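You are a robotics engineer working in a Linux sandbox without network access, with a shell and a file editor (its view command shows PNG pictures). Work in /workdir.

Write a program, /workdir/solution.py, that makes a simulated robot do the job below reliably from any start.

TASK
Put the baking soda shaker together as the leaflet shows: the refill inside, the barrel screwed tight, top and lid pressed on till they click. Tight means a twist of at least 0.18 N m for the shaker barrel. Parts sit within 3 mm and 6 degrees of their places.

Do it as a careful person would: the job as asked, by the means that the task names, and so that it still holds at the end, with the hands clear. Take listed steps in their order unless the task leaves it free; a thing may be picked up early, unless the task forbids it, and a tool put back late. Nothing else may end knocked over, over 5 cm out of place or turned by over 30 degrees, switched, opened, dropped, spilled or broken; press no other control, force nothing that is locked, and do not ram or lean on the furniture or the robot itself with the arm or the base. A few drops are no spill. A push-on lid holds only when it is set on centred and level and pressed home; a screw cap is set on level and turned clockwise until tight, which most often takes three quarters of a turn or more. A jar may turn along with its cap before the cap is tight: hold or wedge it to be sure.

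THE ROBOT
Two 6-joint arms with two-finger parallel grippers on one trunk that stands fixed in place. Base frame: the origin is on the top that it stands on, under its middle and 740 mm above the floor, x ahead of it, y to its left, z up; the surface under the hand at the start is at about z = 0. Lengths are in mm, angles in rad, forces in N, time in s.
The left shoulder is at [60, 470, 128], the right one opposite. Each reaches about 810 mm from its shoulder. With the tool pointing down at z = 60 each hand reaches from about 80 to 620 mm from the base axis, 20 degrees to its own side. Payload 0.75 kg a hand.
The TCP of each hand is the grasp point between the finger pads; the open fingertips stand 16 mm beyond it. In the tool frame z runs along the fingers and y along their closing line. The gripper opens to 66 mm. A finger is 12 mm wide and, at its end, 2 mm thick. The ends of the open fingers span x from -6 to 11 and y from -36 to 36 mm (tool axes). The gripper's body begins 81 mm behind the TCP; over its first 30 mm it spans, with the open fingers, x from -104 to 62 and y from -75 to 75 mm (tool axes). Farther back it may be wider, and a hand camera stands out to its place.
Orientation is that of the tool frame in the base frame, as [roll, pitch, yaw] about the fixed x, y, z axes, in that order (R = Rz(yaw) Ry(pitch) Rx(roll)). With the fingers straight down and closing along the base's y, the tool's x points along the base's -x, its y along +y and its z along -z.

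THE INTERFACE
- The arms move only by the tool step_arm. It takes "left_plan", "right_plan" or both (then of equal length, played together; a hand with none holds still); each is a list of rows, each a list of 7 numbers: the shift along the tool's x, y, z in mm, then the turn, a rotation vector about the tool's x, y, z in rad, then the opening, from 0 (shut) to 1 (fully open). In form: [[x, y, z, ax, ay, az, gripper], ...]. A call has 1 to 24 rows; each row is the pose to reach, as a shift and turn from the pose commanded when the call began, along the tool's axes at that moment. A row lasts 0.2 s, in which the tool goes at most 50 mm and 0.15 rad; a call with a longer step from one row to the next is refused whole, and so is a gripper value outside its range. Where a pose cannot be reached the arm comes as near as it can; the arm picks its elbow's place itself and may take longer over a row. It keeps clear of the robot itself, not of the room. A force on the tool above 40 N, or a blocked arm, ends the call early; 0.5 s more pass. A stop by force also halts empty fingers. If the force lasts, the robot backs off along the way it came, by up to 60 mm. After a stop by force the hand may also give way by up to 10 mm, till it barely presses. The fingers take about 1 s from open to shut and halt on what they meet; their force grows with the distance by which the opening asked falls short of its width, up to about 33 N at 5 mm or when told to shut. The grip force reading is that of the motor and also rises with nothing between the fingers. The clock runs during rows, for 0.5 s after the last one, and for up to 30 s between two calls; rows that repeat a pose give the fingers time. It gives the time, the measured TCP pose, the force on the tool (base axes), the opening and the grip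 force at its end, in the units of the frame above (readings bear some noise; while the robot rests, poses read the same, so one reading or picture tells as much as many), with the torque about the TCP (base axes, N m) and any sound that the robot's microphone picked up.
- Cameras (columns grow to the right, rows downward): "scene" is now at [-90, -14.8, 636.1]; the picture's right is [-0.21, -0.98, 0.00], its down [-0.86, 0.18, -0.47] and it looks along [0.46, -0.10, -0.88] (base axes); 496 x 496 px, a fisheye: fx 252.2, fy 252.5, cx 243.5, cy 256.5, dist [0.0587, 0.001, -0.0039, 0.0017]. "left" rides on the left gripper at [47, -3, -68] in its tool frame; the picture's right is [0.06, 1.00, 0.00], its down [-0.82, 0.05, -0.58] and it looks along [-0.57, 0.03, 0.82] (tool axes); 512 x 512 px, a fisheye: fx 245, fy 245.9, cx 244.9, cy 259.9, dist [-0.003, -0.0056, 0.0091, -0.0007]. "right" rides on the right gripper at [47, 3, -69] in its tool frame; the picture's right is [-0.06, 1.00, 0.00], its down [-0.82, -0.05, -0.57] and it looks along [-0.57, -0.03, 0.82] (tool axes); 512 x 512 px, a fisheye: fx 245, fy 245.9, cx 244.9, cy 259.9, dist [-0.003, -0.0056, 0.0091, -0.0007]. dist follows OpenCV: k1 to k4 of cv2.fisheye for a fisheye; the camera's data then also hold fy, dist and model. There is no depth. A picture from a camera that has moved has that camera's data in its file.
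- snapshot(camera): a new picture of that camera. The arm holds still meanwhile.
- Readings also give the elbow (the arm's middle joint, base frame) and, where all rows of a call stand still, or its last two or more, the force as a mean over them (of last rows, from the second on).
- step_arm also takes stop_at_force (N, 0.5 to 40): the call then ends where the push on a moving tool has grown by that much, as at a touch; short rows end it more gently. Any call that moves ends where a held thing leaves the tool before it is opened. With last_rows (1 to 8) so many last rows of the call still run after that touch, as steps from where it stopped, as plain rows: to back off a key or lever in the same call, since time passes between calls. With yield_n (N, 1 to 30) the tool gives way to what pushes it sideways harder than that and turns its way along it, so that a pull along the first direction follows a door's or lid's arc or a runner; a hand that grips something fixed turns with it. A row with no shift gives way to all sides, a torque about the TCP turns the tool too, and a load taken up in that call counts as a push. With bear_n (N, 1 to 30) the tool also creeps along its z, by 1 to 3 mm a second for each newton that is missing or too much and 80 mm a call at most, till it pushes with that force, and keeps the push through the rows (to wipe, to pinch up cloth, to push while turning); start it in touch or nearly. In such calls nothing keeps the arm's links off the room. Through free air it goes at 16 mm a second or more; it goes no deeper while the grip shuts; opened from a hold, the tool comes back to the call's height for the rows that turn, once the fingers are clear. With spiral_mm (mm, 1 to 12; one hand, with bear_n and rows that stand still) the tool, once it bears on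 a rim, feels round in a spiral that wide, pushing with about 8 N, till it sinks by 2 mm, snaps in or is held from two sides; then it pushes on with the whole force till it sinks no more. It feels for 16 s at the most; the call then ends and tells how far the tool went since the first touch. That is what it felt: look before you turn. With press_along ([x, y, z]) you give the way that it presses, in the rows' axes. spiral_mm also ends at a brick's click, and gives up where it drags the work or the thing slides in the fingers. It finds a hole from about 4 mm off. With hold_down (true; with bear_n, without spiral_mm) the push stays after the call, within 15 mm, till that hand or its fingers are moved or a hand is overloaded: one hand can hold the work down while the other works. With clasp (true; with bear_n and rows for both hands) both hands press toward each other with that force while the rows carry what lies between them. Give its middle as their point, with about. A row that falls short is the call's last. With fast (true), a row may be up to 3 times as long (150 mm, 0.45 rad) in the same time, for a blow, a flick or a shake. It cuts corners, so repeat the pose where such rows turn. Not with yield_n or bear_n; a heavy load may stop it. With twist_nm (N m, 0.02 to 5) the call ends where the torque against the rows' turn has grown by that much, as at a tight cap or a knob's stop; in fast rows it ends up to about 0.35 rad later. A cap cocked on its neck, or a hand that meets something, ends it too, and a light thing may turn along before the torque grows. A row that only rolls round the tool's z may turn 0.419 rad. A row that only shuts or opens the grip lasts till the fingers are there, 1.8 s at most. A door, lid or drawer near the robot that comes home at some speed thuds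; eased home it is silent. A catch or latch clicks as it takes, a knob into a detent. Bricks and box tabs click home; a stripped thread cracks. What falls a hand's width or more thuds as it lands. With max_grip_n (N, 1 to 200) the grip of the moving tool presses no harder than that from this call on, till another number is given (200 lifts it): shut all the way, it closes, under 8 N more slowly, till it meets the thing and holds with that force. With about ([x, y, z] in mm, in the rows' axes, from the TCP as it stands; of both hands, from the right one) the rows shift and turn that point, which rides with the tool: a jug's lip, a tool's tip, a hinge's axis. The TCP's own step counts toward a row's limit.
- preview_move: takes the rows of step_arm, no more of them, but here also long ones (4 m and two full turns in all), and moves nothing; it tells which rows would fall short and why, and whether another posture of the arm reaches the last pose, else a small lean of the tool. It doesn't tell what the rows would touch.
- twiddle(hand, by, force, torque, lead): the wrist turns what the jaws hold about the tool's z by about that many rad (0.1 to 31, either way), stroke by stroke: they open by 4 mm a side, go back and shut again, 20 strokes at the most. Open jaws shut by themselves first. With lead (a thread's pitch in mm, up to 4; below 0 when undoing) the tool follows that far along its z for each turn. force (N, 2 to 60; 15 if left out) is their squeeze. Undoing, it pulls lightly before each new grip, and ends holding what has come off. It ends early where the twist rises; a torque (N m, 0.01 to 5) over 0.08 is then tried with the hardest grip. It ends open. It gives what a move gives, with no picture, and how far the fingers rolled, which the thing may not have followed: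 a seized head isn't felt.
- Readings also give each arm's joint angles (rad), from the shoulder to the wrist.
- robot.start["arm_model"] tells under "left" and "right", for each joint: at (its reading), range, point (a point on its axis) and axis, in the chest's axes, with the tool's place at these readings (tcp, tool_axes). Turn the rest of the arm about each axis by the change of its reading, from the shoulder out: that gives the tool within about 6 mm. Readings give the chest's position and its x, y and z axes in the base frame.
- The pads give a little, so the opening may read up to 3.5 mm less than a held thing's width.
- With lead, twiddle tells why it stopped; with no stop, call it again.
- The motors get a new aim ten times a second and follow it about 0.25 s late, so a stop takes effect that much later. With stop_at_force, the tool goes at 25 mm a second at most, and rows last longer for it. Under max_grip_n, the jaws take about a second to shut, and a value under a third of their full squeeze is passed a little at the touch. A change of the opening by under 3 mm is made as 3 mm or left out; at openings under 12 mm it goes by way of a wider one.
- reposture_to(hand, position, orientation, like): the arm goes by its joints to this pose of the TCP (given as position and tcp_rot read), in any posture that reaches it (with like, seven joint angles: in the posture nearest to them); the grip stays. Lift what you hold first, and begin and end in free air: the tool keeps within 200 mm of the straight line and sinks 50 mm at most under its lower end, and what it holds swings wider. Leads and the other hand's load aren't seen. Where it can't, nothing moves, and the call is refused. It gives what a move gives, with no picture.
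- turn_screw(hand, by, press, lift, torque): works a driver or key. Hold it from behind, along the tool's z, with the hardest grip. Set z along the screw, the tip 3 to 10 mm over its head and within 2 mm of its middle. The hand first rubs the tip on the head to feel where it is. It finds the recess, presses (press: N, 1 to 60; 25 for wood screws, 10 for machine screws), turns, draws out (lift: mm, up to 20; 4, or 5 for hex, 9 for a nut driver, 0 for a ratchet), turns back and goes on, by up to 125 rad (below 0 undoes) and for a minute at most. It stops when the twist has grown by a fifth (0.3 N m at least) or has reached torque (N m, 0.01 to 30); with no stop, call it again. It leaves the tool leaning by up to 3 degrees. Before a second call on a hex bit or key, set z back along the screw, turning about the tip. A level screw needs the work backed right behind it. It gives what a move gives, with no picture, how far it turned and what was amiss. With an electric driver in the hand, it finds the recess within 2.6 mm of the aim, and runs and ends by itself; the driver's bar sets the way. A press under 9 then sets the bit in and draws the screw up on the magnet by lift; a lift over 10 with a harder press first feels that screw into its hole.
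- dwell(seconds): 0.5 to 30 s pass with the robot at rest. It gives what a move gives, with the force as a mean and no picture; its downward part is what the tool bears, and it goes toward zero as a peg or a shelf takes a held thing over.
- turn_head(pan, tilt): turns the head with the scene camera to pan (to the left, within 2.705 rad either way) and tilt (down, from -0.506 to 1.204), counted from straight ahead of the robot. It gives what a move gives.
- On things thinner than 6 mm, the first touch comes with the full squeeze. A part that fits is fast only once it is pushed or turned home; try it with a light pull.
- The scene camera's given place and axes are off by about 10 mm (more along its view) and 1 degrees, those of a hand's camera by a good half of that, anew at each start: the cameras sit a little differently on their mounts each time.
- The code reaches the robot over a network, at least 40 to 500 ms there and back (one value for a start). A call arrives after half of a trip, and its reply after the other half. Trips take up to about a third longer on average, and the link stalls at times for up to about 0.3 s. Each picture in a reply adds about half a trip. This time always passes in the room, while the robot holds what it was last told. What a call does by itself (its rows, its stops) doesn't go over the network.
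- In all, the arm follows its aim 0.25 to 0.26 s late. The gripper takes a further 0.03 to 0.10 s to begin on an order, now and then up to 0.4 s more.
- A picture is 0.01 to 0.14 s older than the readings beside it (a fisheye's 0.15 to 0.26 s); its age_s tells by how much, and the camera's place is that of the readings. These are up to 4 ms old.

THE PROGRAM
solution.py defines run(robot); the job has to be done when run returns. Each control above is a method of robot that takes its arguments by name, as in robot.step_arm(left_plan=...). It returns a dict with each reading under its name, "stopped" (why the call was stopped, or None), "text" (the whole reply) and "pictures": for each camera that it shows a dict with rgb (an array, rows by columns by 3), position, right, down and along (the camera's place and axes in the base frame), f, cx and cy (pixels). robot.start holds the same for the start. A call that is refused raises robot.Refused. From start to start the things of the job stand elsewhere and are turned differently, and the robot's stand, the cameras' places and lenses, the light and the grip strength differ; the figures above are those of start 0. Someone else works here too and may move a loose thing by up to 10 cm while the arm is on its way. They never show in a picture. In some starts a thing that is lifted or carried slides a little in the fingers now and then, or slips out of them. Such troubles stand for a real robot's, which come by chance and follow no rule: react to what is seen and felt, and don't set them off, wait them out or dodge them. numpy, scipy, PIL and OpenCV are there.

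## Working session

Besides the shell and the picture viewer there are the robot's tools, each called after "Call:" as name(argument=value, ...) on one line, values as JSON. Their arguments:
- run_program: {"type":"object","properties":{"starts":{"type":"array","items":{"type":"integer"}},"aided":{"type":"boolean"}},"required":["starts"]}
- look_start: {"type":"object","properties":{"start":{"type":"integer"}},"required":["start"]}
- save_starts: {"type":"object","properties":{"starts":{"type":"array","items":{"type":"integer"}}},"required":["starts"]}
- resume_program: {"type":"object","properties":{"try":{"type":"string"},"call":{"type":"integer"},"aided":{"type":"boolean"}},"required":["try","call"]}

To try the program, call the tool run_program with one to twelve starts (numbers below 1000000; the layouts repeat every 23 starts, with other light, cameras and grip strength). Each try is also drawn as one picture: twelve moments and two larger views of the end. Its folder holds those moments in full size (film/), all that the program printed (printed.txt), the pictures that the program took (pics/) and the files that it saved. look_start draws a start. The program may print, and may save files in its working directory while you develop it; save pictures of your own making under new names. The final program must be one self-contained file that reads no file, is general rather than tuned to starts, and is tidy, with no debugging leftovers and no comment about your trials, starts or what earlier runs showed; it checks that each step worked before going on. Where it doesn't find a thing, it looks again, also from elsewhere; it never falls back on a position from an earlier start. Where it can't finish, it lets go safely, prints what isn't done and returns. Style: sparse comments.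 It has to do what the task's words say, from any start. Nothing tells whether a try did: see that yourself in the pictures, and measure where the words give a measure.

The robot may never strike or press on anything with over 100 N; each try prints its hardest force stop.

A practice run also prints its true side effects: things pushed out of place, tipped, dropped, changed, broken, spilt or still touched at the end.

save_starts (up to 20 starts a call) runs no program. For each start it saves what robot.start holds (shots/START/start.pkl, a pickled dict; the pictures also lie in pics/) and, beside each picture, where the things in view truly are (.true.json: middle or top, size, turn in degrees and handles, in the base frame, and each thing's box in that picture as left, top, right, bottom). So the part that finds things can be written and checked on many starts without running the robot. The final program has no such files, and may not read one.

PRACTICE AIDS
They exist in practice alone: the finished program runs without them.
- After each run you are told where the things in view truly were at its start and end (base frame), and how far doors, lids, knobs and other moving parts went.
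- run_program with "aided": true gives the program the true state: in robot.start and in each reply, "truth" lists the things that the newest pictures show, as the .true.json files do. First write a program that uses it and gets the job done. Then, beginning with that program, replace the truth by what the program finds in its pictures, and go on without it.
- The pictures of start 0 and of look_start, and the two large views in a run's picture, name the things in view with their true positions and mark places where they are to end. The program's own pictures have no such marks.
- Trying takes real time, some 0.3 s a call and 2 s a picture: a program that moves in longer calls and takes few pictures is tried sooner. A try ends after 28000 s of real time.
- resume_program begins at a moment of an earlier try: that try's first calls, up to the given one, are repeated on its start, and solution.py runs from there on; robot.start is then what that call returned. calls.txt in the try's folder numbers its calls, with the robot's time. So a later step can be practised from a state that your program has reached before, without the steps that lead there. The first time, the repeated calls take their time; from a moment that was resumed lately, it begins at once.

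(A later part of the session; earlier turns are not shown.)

```bash
cd /workdir && sed -n 292,526p src/e_job.py
```

```text
            if (abs(miss) < [1.5, 1.2, slack]).all():
                break
        SAY('  miss', miss)  #dbg
        arm.set_grip(hold.closing, hold.force)
        # The fingers widen toward the hand, so their opening tells how deep they are in the seal.
        for _ in range(2 if body.name == 'seal' else 0):
            shallow = min(arm.width - hold.width, 2)
            if abs(shallow) > 1.1:
                SAY('  regrip', arm.width)  #dbg
                arm.set_grip(hold.opening)
                arm.settle(arm.p + shallow * R[:, 2], R, side=1.3, height=0.6, free=False)
                arm.set_grip(hold.closing)
        SAY('gripped', body.name, arm.width, arm.reply[arm.side + '_grip_force'])  #dbg
        held = arm.to_tool(body)
        pinched = held.at(hold.height)
        self.held = held.moved(-pinched * [0, 1, 0], swing(held.axis, unit(held.axis * [1, 0, 1])), pinched)

    def pick(self, name):
        body, R = self.approach(name)
        self.grasp(body, R)
        del self.parts[name]
        self.arm.move(self.arm.p + lift(body), step=10)
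        self.see_held(self.arm.look(), 1.5)
        self.missed = []
        if body.upturned:
            self.hand_over()

    def meeting(self, taker):
        """The pose in which to offer the held part's free end, and the turn of the hand that takes it."""
        giver, way = self.arm, np.array([0.0, self.arm.sign, 0.0])
        turns = rot(np.outer(np.arange(12) * np.pi / 6, way))
        body = replace(self.held, foot=MEETING, axis=way).from_other_end()
        offers = [self.carry_pose(MEETING, way, R) for R in turns @ self.carry_pose(MEETING, way, downward(0.0))[1]]
        takes = [(grip_point(body, R), R) for R in turns @ swing(UP, -way) @ downward(0.0)]

        def rated(arm, poses):
            for p, R in poses:
                q = arm.posture(p, R)
                if q is not None and arm.posture(p - 70 * R[:, 2], R) is not None:
                    yield min(self.room(p, R), 20) - 2 * abs(q[5]) - 6 * abs(q[3]), hand_points() @ R.T + p, (p, R)
        options = [(a + b + 3 * min(norm(one[:, None] - other).min(), 25), offer, take[1])
                   for (a, one, offer), (b, other, take) in product(rated(giver, offers), rated(taker, takes))]
        if not options:
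            raise Failed(f'no way to hand the {body.name} over')
        SAY('meeting', max(option[0] for option in options), len(options))  #dbg
        return max(options, key=lambda option: option[0])[1:]

    def hand_over(self):
        """Turns the held part end for end by passing it to the other hand."""
        giver = self.arm
        taker = self.arms[giver is self.arms[0]]
        offer, R = self.meeting(taker)
        self.travel(*offer)
        self.see_held(giver.look(), 1.5)
        body = self.carried.from_other_end()
        keeper, kept, leaver, opening = giver, self.held, taker, body.hold.opening
        self.arm, self.held = taker, None
        try:
            for gap in (45, 25):
                self.travel(hover_point(body, R, gap), R)
                axis, body = body.axis, self.find([body.moved(shift * body.axis) for shift in (0, -14, 14)], 10, 6)
                R = swing(axis, body.axis) @ R
            self.grasp(body, R)
            if not body.hold.holds(taker.width):
                raise Failed(f'the {taker.side} hand missed the {body.name}')
            keeper, kept, leaver, opening = taker, self.held, giver, OPEN
        finally:
            self.arm, self.held = leaver, None
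            with suppress(Failed):
                leaver.set_grip(opening)
                leaver.move(leaver.p - 70 * leaver.R[:, 2], step=10, free=False)
                self.park()
            self.arm, self.held = keeper, kept
        self.see_held(taker.look(), 1.5)

    def see_held(self, view, size, screens=()):
        """Updates the held part's place in the hand; if it has slid or swung far, the search is widened."""
        arm, hold = self.arm, self.held.hold
        pivot = self.carried.at(hold.height)
        for size, swings in ((size, [0]), (3, [0] if hold.inside else np.arange(-1.2, 1.3, 0.2))):
            guesses = [self.carried.moved(0, rot(arm.R[:, 1] * turn), pivot) for turn in swings]
            tilt = 0.05 if hold.inside and size < 3 else size * np.array([0.3, 1.4, 0.1])
            fit = search(view, guesses, size * np.array([1, 0.2, 1.4]), tilt, screens=screens, R=arm.R, pivot=pivot)
            SAY('  held', self.held.name, fit.match, 'foot', arm.to_tool(fit.body).foot, 'axis', np.degrees(arm.to_tool(fit.body).axis[:2]), 'w', arm.width)  #dbg
            if fit.match > 0.42:
                break
        if not hold.holds(arm.width) or fit.match < 0.3:
            raise Dropped(f'the {self.held.name} is no longer in the fingers')
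        self.held = arm.to_tool(fit.body)

    def carry_pose(self, foot, axis, R):
        R = swing(R @ self.load.axis, axis) @ R
        return foot - R @ self.load.foot, R

    def free_spot(self, site):
        """A place on the board for the held part, clear of the others and of where the shaker is built."""
        spots = np.stack(np.meshgrid(np.arange(200, 460, 15), np.arange(-440, 441, 15), [BOARD_TOP]), -1).reshape(-1, 3)
        gaps = [norm((spots - other.middle)[:, :2]) for other in self.parts.values()]
        room = np.minimum(np.min([*gaps, norm((spots - site)[:, :2]) - 40], 0), 115)
        reach = norm((spots - self.arm.shoulder)[:, :2])
        score = room - 0.08 * norm(spots - self.carried.middle) - np.maximum(abs(reach - 360) - 110, 0)
        return spots[np.argmax(score - 1000 * (self.board.inside(spots) < 50))]

    def put_down(self, spot):
        """Stands the held part on the spot, or lays it there if it was taken crosswise."""
        arm, held = self.arm, self.held
        lying = held.shape.height > 25 and angle(held.axis, -UP) > (45 if held.upturned else 75)
        options = []
        for R in map(downward, np.arange(-np.pi, np.pi, 0.2)):
            axis = unit(across(R @ held.axis, UP)) if lying else UP
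            rest = replace(held, foot=spot + lying * (held.shape.radius * UP - held.shape.height / 2 * axis), axis=axis)
            p, R = self.carry_pose(rest.foot, axis, R)
            q = arm.posture(p, R)
            if q is not None and all(arm.posture(p + 60 * way, R) is not None for way in (UP, -R[:, 2])):
                options.append((min(self.room(p, R), 25) - 2 * abs(q[5]) - 4 * abs(q[3]), rest, p, R))
        if not options:
            raise Failed(f'no way to put the {held.name} down')
        _, rest, p, R = max(options, key=lambda option: option[0])
        spare = max(3 - self.room(p, R), 0) * UP
        self.travel(p + spare + 25 * UP, R)
        self.see_held(arm.look(), 1.5)
        p, R = self.carry_pose(rest.foot + spare, rest.axis, R)
        arm.move(p + 8 * UP, R, step=8)
        for _ in range(3):
            height = arm.p[2]
            arm.move(p - 2 * UP, R, step=3, free=False)
            SAY('  down', self.carried.foot, arm.force)  #dbg
            if arm.p[2] < p[2] + 1.5 or arm.p[2] > height - 1:
                break
        body = self.carried
        self.release(held.hold.opening, [body], 20)
        self.parts[held.name] = rest.moved((body.foot - rest.foot) * [1, 1, 0])

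    def set_aside(self):
        self.put_down(self.free_spot(self.cup.foot if self.cup else self.site))

    def release(self, opening, bodies, gap):
        """Lets go, and draws the fingers back till they are clear of the bodies."""
        arm, held, self.held = self.arm, self.held, None
        hold = held.hold
        arm.set_grip(opening)
        back = TIP - min(((body.hull() - arm.p) @ arm.R[:, 2]).min() for body in bodies) + gap
        arm.move(arm.p - max(back, 0) * arm.R[:, 2], step=10, free=False)
        if hold.inside and opening > hold.opening:
            arm.set_grip(hold.width + 4)
            if hold.holds(arm.width):
                self.held = held
                raise Failed(f'the {held.name} stays on the fingers')

    # The place for the shaker

    def clearances(self, site):
        return {name: norm((body.middle - site)[:2]) - (90 if name in ORDER[1:4] else 122)
                for name, body in self.parts.items() if name != 'cup'}

    def choose_site(self):
        """A place on the board that both hands reach, with few parts in the way."""
        best = np.inf, None
        for x in range(200, 301, 10):
            for y in range(-60, 61, 10):
                site = np.array([x, y, BOARD_TOP])
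                reach = max(norm((site - arm.shoulder)[:2]) for arm in self.arms)
                gaps = self.clearances(site).values()
                room = min([15] + [gap for gap in gaps if gap >= 0])
                cost = 40 * sum(gap < 0 for gap in gaps) + 0.2 * reach - 0.3 * room
                if reach < 525 and self.board.inside(site) > 42 and cost < best[0]:
                    best = cost, site
        SAY('site', best)  #dbg
        if best[1] is None:
            raise Failed('there is no place to build the shaker')
        return best[1]

    def tune(self, arm):
        """Looks at the standing cup from all round, to learn the errors of this arm's readings."""
        self.use(arm)
        sightings, cup, bearing = [], self.cup, arm.bearing(self.cup.foot)
        for roll, back, side, gap in VIEWPOINTS:
            R = downward(bearing + roll * arm.sign)
            p = cup.top + R @ [back, side, -TIP - gap]
            if arm.posture(p, R) is not None and self.room(p, R, cup) > 12:
                (arm.move if sightings else self.travel)(p, R)
                fit = search(arm.look(), [cup], *((6, 2.5) if sightings else (8, 4)))
                SAY('  sight', fit.match, 'moved', fit.body.top - cup.top, 'ang', angle(fit.body.axis, cup.axis))  #dbg
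                if fit.match > 0.48:
                    cup = fit.body
                    sightings.append((arm.q, arm.to_tool(cup)))
        if len(sightings) < 4 or not arm.tune(sightings, self.cup):
            raise Failed(f'the {arm.side} camera does not make out the cup')

    def set_cup(self):
        if not self.count:
            self.site = self.choose_site()
            for name, gap in self.clearances(self.site).items():
                if gap < 0:
                    self.pick(name)
                    self.set_aside()
            if norm(self.parts['cup'].foot - self.site) > 8 or 'cup' in self.fallen:
                self.pick('cup')
                self.put_down(self.site)
            self.survey('cup')
            if norm(self.parts['cup'].top - self.site - SHAPES['cup'].height * UP) > 20:
                raise Failed('the cup does not stand where it was put')
            self.cup, self.count = self.parts.pop('cup'), 1
            self.site = self.cup.foot
        for arm in self.arms[::-1]:
            if not arm.tuned:
                self.tune(arm)

    # Building it

    def see_stack(self, view, shift, loose=None):
        """Updates the shaker's place. A loose part, one that is not on its seat, is taken as a screen."""
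        self.cup = Body('cup', self.cup.top * [1, 1, 0] + BOARD_TOP * UP, UP)
        stack = [body for body in self.stack if loose is None or body.name != loose.name]
        own = [(PLAY[body.name], 0.4 * (body.name != 'cup') + 0.01, 0.2) for body in stack]
        for size in (shift, 6):
            fit = locate(view, stack, [size, size, 0.7], 0.4, [loose] if loose else [], own=own)
            SAY('  stack', fit.match, 'moved', (fit.bodies[0].top - self.cup.top) @ self.arm.R, 'cup', fit.bodies[0].foot, np.degrees(fit.bodies[0].axis[:2]), 'side', np.array([norm(across(b.foot - fit.bodies[0].foot, self.cup.axis)) for b in fit.bodies]))  #dbg
            if fit.match > 0.33:
                self.cup = fit.bodies[0]
                return {body.name: body.top for body in fit.bodies}
        raise Failed('the shaker is not where it was')

    def level(self, body):
        return (body.foot - self.cup.foot) @ self.cup.axis

    def summit(self, bodies):
        return max(((body.hull() - self.cup.foot) @ self.cup.axis).max() for body in bodies)

    def lower(self, centre, level, **options):
        """Brings the held part's foot, or the bare fingertips, in line with centre, to a level over the cup's foot."""
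        foot = centre + self.cup.axis * (level - (centre - self.cup.foot) @ self.cup.axis)
        self.arm.move(*self.carry_pose(foot, unit(self.cup.axis + UP), self.arm.R), lever=self.load.foot[2], **options)

    def thread(self, centres, target, level, play):
```

```bash
cd /workdir && cat src/d_scene.py && cat src/a_geom.py
```

```text
SHOULDERS = np.array([[60.0, 470.0], [60.0, -470.0]])
PLATE = 102.5
# Log colour to brightness, red over green, green over blue.
FEATURES = np.array([[1 / 3, 1, 0], [1 / 3, -1, 1], [1 / 3, 0, -1]], np.float32)
# Mean and spread of these and of the grain: for the parts against the table, and for the bare top in light and shade.
LOOKS = {
    'hollow': ((-1.6, 0.03, 0.0, 1.5), (0.5, 0.05, 0.06, 0.5)),
    'cup': ((-0.38, 0.05, 0.06, 1.4), (0.25, 0.05, 0.08, 0.5)),
    'refill': ((0.17, 0.01, 0.03, 1.1), (0.2, 0.04, 0.04, 0.6)),
    'seal': ((-0.52, 0.42, 0.2, 1.4), (0.16, 0.12, 0.06, 0.5)),
    'barrel': ((-0.02, 0.025, 0.02, 1.3), (0.2, 0.03, 0.04, 0.5)),
    'band': ((-0.95, 0.05, 0.06, 1.5), (0.33, 0.05, 0.07, 0.5)),
    'sieve': ((-0.08, 0.025, 0.015, 1.4), (0.22, 0.03, 0.04, 0.5)),
    'top': ((-0.55, -0.62, 0.07, 1.2), (0.18, 0.25, 0.06, 0.6)),
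    'lid': ((-0.2, 0.18, 0.88, 0.9), (0.13, 0.04, 0.25, 0.6)),
}
BARE = (
    (0.85, ((0, 0, 0, 0.25), (0.05, 0.015, 0.018, 0.3))),
    (0.15, ((-0.3, 0.01, 0.01, 0.4), (0.3, 0.025, 0.03, 0.35))),
    (0.08, ((-0.12, 0, 0, 1.3), (0.2, 0.03, 0.04, 0.4))),
)


def plate_edges():
    """The sides of the arms' eight-sided foot plates that the scene camera sees."""
    points, tangents = [], []
    for x, y in SHOULDERS:
        for turn, z in ((0, 10), (45, 5), (90, 0), (135, 0)):
            out, along, _ = rot(UP * np.radians(turn) * -np.sign(y)).T
            points.append([x, y, z] + PLATE * out + np.linspace(-32, 32, 10)[:, None] * along)
            tangents.append(np.tile(-along, (10, 1)))
    return np.concatenate(points), np.concatenate(tangents)


def find_board(view):
    x, y = np.meshgrid(np.arange(40.0, 650, 2), np.arange(-640.0, 640, 2))
    colours = np.log(view.sample(view.pixel(np.stack([x, y, 0 * x + BOARD_TOP], -1))) + 4)
    warmth = colours[..., 0] - colours[..., 2]
    table, wood = (np.median(warmth[(abs(x - middle) < 45) & (abs(y) < 300)]) for middle in (85, 430))
    mask = (abs(warmth - wood) < (wood - table) / 2).astype(np.uint8)
    mask = cv2.morphologyEx(mask, cv2.MORPH_OPEN, np.ones((9, 9), np.uint8))
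    _, labels, stats, _ = cv2.connectedComponentsWithStats(mask)
    mask = labels == 1 + stats[1:, cv2.CC_STAT_AREA].argmax()
    middle, size, turn = cv2.minAreaRect(np.float32(np.column_stack([x[mask], y[mask]])))
    if abs(np.sort(size) - BOARD_SIZE).max() > 35:
        return None
    return Board(np.array(middle) + [(BOARD_SIZE[0] + 6 - min(size)) / 2, 0], np.radians((turn + 45) % 90 - 45))


def density(features, mean, deviation):
    return np.exp(-0.5 * (((features - np.float32(mean)) / np.float32(deviation)) ** 2).sum(-1)) / np.prod(deviation)


class Survey:
    """Tells from a picture of the whole table where the parts lie."""

    def __init__(self, view, board, fallen):
        self.view, self.board, self.fallen = view, board, fallen
        self.rays = view.ray(np.indices(view.blind.shape)[::-1].transpose(1, 2, 0))
        ground = view.eye + self.rays * ((BOARD_TOP / 2 - view.eye[2]) / np.minimum(self.rays[..., 2:], -0.01))
        x, y, inside = ground[..., 0], abs(ground[..., 1]), board.inside(ground)
        arms = (np.hypot(x - 60, y - 470) < 115) | (x < 145) & (y > 440) | (x < 60) & (y > 385)
        mast = (np.hypot(x, y) < 56) | (x < 0) & (y < 60 - x / 2)
        free = (x > -70) & (x < 555) & (y < 640) & ~arms & ~mast & view.sees(ground)
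        colours = np.log(view.image + 4) @ FEATURES
        table, wood = (np.median(colours[free & (side * inside > 8)], 0) for side in (-1, 1))
        plain = table + (wood - table) * cv2.GaussianBlur(np.float32(inside > 0), (0, 0), 1)[..., None]
        uneven = np.uint8(np.clip(128 + 200 * (colours - plain) * free[..., None], 0, 255))
        colours -= (cv2.medianBlur(uneven, 55) - np.float32(128)) / 200
        grain = cv2.GaussianBlur(abs(cv2.Laplacian(colours[..., 0], cv2.CV_32F)), (0, 0), 1.5)
        grain = np.minimum(np.log(grain / np.median(grain[free]) + 0.3), 1.5)[..., None]
        bare, covered = (np.concatenate([colours - base, grain], -1) for base in (plain, table))
        likely = {name: density(covered, *look) + 1 for name, look in LOOKS.items()}
        other = sum(share * density(bare, *look) for share, look in BARE) + 0.03 * np.max(list(likely.values()), 0) + 1
        self.odds = {name: free * np.float32(np.clip(np.log(value / other), -3, 3)) for name, value in likely.items()}
        self.bare, self.covered, self.free = bare, covered, free  #dbg

    def spots(self, name):
        """The pixels round which the picture looks most like the part."""
        odds = np.max([self.odds[key] for key in (name, 'hollow', 'barrel')], 0) if name == 'cup' else self.odds[name]
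        likeness = cv2.GaussianBlur(np.maximum(odds, 0), (0, 0), 6)
        rows, columns = np.nonzero((likeness == cv2.dilate(likeness, np.ones((9, 9), np.uint8))) & (likeness > 0.15))
        return np.column_stack([columns, rows])[np.argsort(-likeness[rows, columns])[:12]]

    def score(self, bodies, reach):
        """The evidence for the bodies at the best shift within reach, and the pixel of the first one's middle there."""
        middle = self.view.pixel(bodies[0].middle)
        x, y = np.round(middle).astype(int)
        half = int(self.view.focal[0] * (60 if len(bodies) == 1 else 105) / norm(bodies[0].middle - self.view.eye))
        if not all(half + reach <= value < len(self.rays) - half - reach for value in (x, y)):
            return 0, 0, middle
        rays = self.rays[y - half:y + half + 1, x - half:x + half + 1]
        depths = np.array([body.cast(self.view.eye, rays, 0.4) for body in bodies])
        covered = np.isfinite(depths).any(0)
        wide, near = (cv2.dilate(np.uint8(covered), cv2.getStructuringElement(cv2.MORPH_ELLIPSE, (size, size)))
                      for size in (9, 3))
        total = 0
        for body, depth in zip(bodies, depths):
            shown = covered & (depth == depths.min(0))
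            masks = {body.name: shown}
            if body.name == 'cup':
                surface = self.view.eye + rays * np.minimum(depth, 1e4)[..., None]
                hollow = (norm(across(surface - body.foot, body.axis)) < 23.6) | ((surface - body.foot) @ body.axis < 0)
                masks = {'cup': shown & ~hollow, 'hollow': shown & hollow}
            for name, mask in masks.items():
                odds = self.odds[name][y - half - reach:y + half + reach + 1, x - half - reach:x + half + reach + 1]
                within = cv2.matchTemplate(odds, np.float32(mask), cv2.TM_CCORR)
                around = cv2.matchTemplate(np.maximum(odds, 0), np.float32(wide - near), cv2.TM_CCORR)
                total = total + within - around * 0.8 * mask.sum() / covered.sum()
        edges = [visible_edges(self.view, body, bodies, 36) for body in bodies]
        points, tangents, weights = (np.concatenate(column) for column in zip(*edges))
        if len(points) < 10:
            return 0, 0, middle
        contrast = self.view.edge_sums(*self.view.normals(points, tangents), weights, reach)
        _, best, _, shift = cv2.minMaxLoc(total / (3 * covered.sum()) + 15 * contrast)
        return best, covered.sum(), middle + shift - reach

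    def fit(self, place, count, spot):
        """Slides the part that place(point) sets down till it explains the picture round a pixel best."""
        point = np.array([300.0, 0, 0])
        for reach in (12, 3, 0):
            for _ in range(2):
                middle, ray = place(point).middle, self.view.ray(spot)
                point = point + self.view.eye + ray * (middle[2] - self.view.eye[2]) / ray[2] - middle
            body = place(point)
            bodies = stack_on(body, count) if body.name == 'cup' else [body]
            if reach:
                score, area, spot = self.score(bodies, reach)
        return (score - 0.12 * (body.axis[2] < 0.5)) * self.board.bears(body), area, bodies

    def places(self, name, count):
        yield partial(self.board.stand, name)
        yield partial(self.board.lean, name)
        if SHAPES[name].height > 25 and (name != 'cup' or count == 1):
            for yaw in np.arange(0, np.pi if name in ('refill', 'band') else 2 * np.pi, np.pi / 8):
                yield partial(self.board.lay, name, yaw=yaw)
            if name in self.fallen and name not in EITHER_END:
                yield lambda point: self.board.stand(name, point).inverted().from_other_end()

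    def clash(self, bodies, others):
        sight = bodies[0].middle + np.linspace(0, 140, 15)[:, None] * unit(self.view.eye - bodies[0].middle)
        return any((other.distance(sight) < np.r_[18, np.zeros(14)]).any() for other in others)

    def find(self, names, count, doubted):
        """The named parts as far as they are seen, the cup with the first count parts. Doubted places weigh less."""
        choices = [(0.0, [])]
        self.fits = {}  #dbg
        for name in names:
            options = []
            self.fits[name] = []  #dbg
            for spot in self.spots(name):
                fits = [self.fit(place, count, spot) for place in self.places(name, count)]
                score, area, bodies = max(fits, key=lambda fit: fit[0])
                self.fits[name].append((score, area, bodies))  #dbg
                doubts = sum(body.name == name and norm(body.middle - bodies[0].middle) < 20 for body in doubted)
                score -= 0.65 + 0.25 * doubts
                options += [(score * area, bodies)] * int(score > 0)
            choices += [(total + gain, taken + [bodies]) for total, taken in choices for gain, bodies in options
                        if not any(self.clash(bodies, other) or self.clash(other, bodies) for other in taken)]
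            choices = sorted(choices, key=lambda choice: -choice[0])[:60]
        self.choices = choices  #dbg
        return {bodies[0].name: bodies[0] for bodies in choices[0][1]}
"""Assembles the baking soda shaker: cup, refill, seal, barrel, band, sieve, top, lid."""
from contextlib import suppress
from dataclasses import dataclass, replace
from functools import cache, partial
from itertools import product

import cv2
import numpy as np
from scipy.optimize import least_squares
from scipy.spatial.transform import Rotation

UP = np.array([0.0, 0.0, 1.0])
BOARD_SIZE = np.array([410.0, 800.0])
BOARD_TOP = 9.0
TIP = 16.0
OPEN = 66.0


def rot(w):
    return Rotation.from_rotvec(w).as_matrix()


def rotvec(R):
    return Rotation.from_matrix(R).as_rotvec()


def norm(v):
    return np.linalg.norm(v, axis=-1)


def unit(v):
    return v / (np.linalg.norm(v, axis=-1, keepdims=True) + 1e-12)


def across(v, axis):
    return v - (v @ axis)[..., None] * axis


def angle(a, b):
    return np.degrees(np.arctan2(norm(np.cross(a, b)), a @ b))


def swing(a, b):
    return rot(unit(np.cross(a, b)) * np.radians(angle(a, b)))


def downward(yaw):
    return rot(UP * yaw) @ np.diag([-1.0, 1.0, -1.0])


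@dataclass(frozen=True)
class Shape:
    """A round part: tubes (inner radius, outer radius, z from, z to), edges (radius, z, weight), height of its seat."""
    tubes: tuple
    rings: tuple
    seat: float

    @property
    def height(self):
        return max(t[3] for t in self.tubes)

    @property
    def radius(self):
        return max(t[1] for t in self.tubes)

    def mirrored(self):
        tubes = tuple((inner, outer, self.height - z1, self.height - z0) for inner, outer, z0, z1 in self.tubes[::-1])
        return Shape(tubes, tuple((r, self.height - z, w) for r, z, w in self.rings), self.seat)


SHAPES = {
    'cup': Shape(((0, 29.4, 0, 4), (23.5, 29.4, 4, 39.7), (23.5, 25.3, 39.7, 57.8)),
                 ((29.9, 0, 0.7), (29.9, 4.6, 0.5), (29.3, 39.7, 1), (25.4, 39.9, 0.6), (25.3, 57.8, 0.6),
                  (23.5, 57.8, 1.3)), 0.0),
    'refill': Shape(((0, 21.3, 0, 81.4),), ((21.3, 1.5, 0.6), (21.3, 81.4, 1)), 5.0),
    'seal': Shape(((26.9, 29.4, 0, 8),), ((29.3, 0.4, 1), (29.3, 7.6, 1), (27, 0.4, 0.8), (27, 7.6, 0.8)), 40.0),
    'barrel': Shape(((26.4, 29.6, 0, 12.7), (23.3, 26.3, 12.7, 58)),
                    ((29.6, 0, 0.8), (29.6, 12.7, 0.6), (26.5, 12.9, 0.7), (26.3, 58, 1), (23.3, 58, 1),
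                     (23.3, 12.7, 0.6), (26.4, 0, 0.8)), 48.0),
    'band': Shape(((28, 29.9, 0, 28),), ((29.9, 0, 1), (29.9, 28, 1), (28, 0, 1), (28, 28, 0.6)), 60.7),
    'sieve': Shape(((18.7, 20.7, 0, 7.4), (18.7, 26.5, 7.4, 15), (0, 20, 14.4, 15)),
                   ((20.7, 0, 0.4), (26.5, 7.4, 0.5), (26.5, 15, 1), (18.9, 15, 0.7), (18.7, 0, 1), (22.1, 7.4, 0.6),
                    (18.7, 14.4, 0.6)), 98.6),
    'top': Shape(((27.8, 29.7, 0, 22.3), (0, 29.7, 20.6, 22.3), (0, 20.8, 22.3, 31)),
                 ((29.7, 0, 0.8), (29.7, 22.3, 1), (20.8, 31, 0.6), (21, 22.5, 0.4), (27.8, 0, 1), (27.8, 20.6, 0.8)),
                 93.8),
    'lid': Shape(((22.3, 24.7, 0, 11.8), (0, 24.7, 9.8, 11.8)),
                 ((24.7, 0, 0.7), (24.7, 11.8, 1), (22.3, 0, 1), (22.3, 9.8, 0.8)), 117.5),
}
UPTURNED_SHAPES = {name: shape.mirrored() for name, shape in SHAPES.items()}
ORDER = list(SHAPES)
EITHER_END = ('refill', 'seal', 'band')


@dataclass(frozen=True)
class Hold:
    """Height of the gripped point on a part's axis, how far the fingertips reach beyond it, and the width there."""
    height: float
    depth: float
    width: float
    force: float = 200
    inside: bool = False

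    @property
    def opening(self):
        return self.width - 10 if self.inside else OPEN

    @property
    def closing(self):
        return self.width + 3 if self.inside else 0

    def holds(self, width):
        return width < self.width + 2.2 if self.inside else abs(width - self.width) < 6


HOLDS = {'cup': Hold(52, 6, 50.6, 20), 'refill': Hold(72, 9, 42.7, 9), 'seal': Hold(8, 2.9, 45.9, inside=True),
         'barrel': Hold(48, 10, 52.5), 'band': Hold(28, 4, 46, inside=True), 'sieve': Hold(11.5, 2.7, 53, 12),
         'top': Hold(15, 6, 59.6, 25), 'lid': Hold(7.5, 4, 49.6, 25)}
UPTURNED_HOLDS = {'cup': Hold(50, 6, 59.4, 20), 'refill': HOLDS['refill'], 'barrel': Hold(51, 5, 59.2, 20),
                  'band': Hold(20, 6, 59.8, 8), 'sieve': Hold(6, 2.7, 53, 12), 'top': Hold(22, 6, 59.6, 20),
                  'lid': Hold(7.5, 4, 49.6, 20)}


@dataclass(frozen=True)
class Body:
    """A part, placed by the middle of its foot and its axis. An upturned one has its top for a foot."""
    name: str
    foot: np.ndarray
    axis: np.ndarray
    upturned: bool = False

    @property
    def shape(self):
        return (UPTURNED_SHAPES if self.upturned else SHAPES)[self.name]

    @property
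    def hold(self):
        return (UPTURNED_HOLDS if self.upturned else HOLDS)[self.name]

    @property
    def middle(self):
        return self.at(self.shape.height / 2)

    @property
    def top(self):
        return self.at(self.shape.height)

    def at(self, z):
        return self.foot + z * self.axis

    def moved(self, shift, R=np.eye(3), about=np.zeros(3)):
        return Body(self.name, about + R @ (self.foot - about) + shift, R @ self.axis, self.upturned)

    def inverted(self):
        """The part turned end for end in its place."""
        return replace(self, upturned=not self.upturned)

    def from_other_end(self):
        return Body(self.name, self.top, -self.axis, not self.upturned)

    def cast(self, starts, rays, grow=0.0):
        """The multiple of each ray at which it meets the part, or infinity."""
        P = starts - self.foot
        z, dz = P @ self.axis, rays @ self.axis + 1e-9
        P, D = across(P, self.axis), across(rays, self.axis)
        square = (D * D).sum(-1) + 1e-12
        nearest = -(P * D).sum(-1) / square
        miss = (P * P).sum(-1) - square * nearest ** 2
        first = np.inf
        for inner, outer, z0, z1 in self.shape.tubes:
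            t0, t1 = (z0 - grow - z) / dz, (z1 + grow - z) / dz
            wall, bore = (np.sqrt(np.maximum(r * r - miss, 0) / square) for r in (outer + grow, inner and inner - grow))
            t = np.maximum(np.maximum(np.minimum(t0, t1), 0), nearest - wall)
            t = np.where(abs(t - nearest) < bore, nearest + bore, t)
            first = np.minimum(first, np.where(t < np.minimum(np.maximum(t0, t1), nearest + wall), t, np.inf))
        return first

    def hides(self, points, eye, grow=-0.15):
        return self.cast(points, eye - points, grow) < 1

    def outline(self, eye, count=90):
        """Points, tangents and weights of the edges that can be seen from eye."""
        side = across(eye - self.foot, self.axis) + 1e-6
        u, far = unit(side), norm(side)
        v = np.cross(self.axis, u)
        t = (np.arange(count) + 0.5)[:, None] * 2 * np.pi / count
        radial, tangent = np.cos(t) * u + np.sin(t) * v, np.cos(t) * v - np.sin(t) * u
        rows = [(self.at(z) + r * radial, tangent, np.full(count, w)) for r, z, w in self.shape.rings]
        for _, r, z0, z1 in self.shape.tubes:
            if far > 1.02 * r and z1 - z0 > 5.5:
                zs = np.arange(z0 + 1.5, z1 - 1, 180 / count)[:, None]
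                weight = np.full(len(zs), np.clip(1.5 * far / norm(eye - self.middle), 0.3, 1))
                for sign in (1, -1):
                    rim = r * (u * r / far + sign * v * np.sqrt(1 - (r / far) ** 2))
                    rows.append((self.at(zs) + rim, np.tile(sign * self.axis, (len(zs), 1)), weight))
        points, tangents, weights = (np.concatenate(column) for column in zip(*rows))
        seen = ~self.hides(points, eye)
        return points[seen], tangents[seen], weights[seen]

    def distance(self, points):
        P = points - self.middle
        side = norm(across(P, self.axis)) - self.shape.radius
        height = abs(P @ self.axis) - self.shape.height / 2
        return np.hypot(np.maximum(side, 0), np.maximum(height, 0)) + np.minimum(np.maximum(side, height), 0)

    def hull(self):
        u = unit(np.cross(self.axis, [0.6, 0.7, 0.3]))
        t = np.arange(12)[:, None] * np.pi / 6
        ring = self.shape.radius * (np.cos(t) * u + np.sin(t) * np.cross(self.axis, u))
        return np.concatenate([ring + self.foot, ring + self.middle, ring + self.top])


def stack_on(cup, count):
    return [Body(name, cup.at(SHAPES[name].seat), cup.axis) for name in ORDER[:count]]


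@dataclass(frozen=True)
class Board:
    middle: np.ndarray
    yaw: float

    def margins(self, point):
        local = (point[..., :2] - self.middle) @ rot(UP * self.yaw)[:2, :2]
        return BOARD_SIZE / 2 - abs(local), np.sign(local)

    def inside(self, point):
        return self.margins(point)[0].min(-1)

    def outward(self, point):
        margins, signs = self.margins(point)
        return rot(UP * self.yaw)[:, margins.argmin()] * signs[margins.argmin()]

    def support(self, point):
        return BOARD_TOP * (self.inside(point) > -10)

    def stand(self, name, point):
        return Body(name, np.r_[point[:2], self.support(point)], UP)

    def lean(self, name, point):
        """The part with its foot there, tilted over the board's edge."""
        radius = SHAPES[name].tubes[0][1]
        slope = BOARD_TOP / (radius + np.clip(-self.inside(point), 0, radius))
        return Body(name, np.r_[point[:2], radius * slope], unit(UP + slope * self.outward(point)))

    def bears(self, body):
        """Whether the part could rest like this, as far as its place is known."""
        radius, tilt = body.shape.tubes[0][1], angle(body.axis, UP)
        off = abs(self.inside(body.foot) + radius / 2) - radius / 2
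        return tilt > 60 or (off < 6 if tilt > 5 else off > -6)

    def lay(self, name, point, yaw):
        shape, axis = SHAPES[name], rot(UP * yaw)[:, 0]
        return Body(name, np.r_[point[:2], self.support(point) + shape.radius] - axis * shape.height / 2, axis)
```

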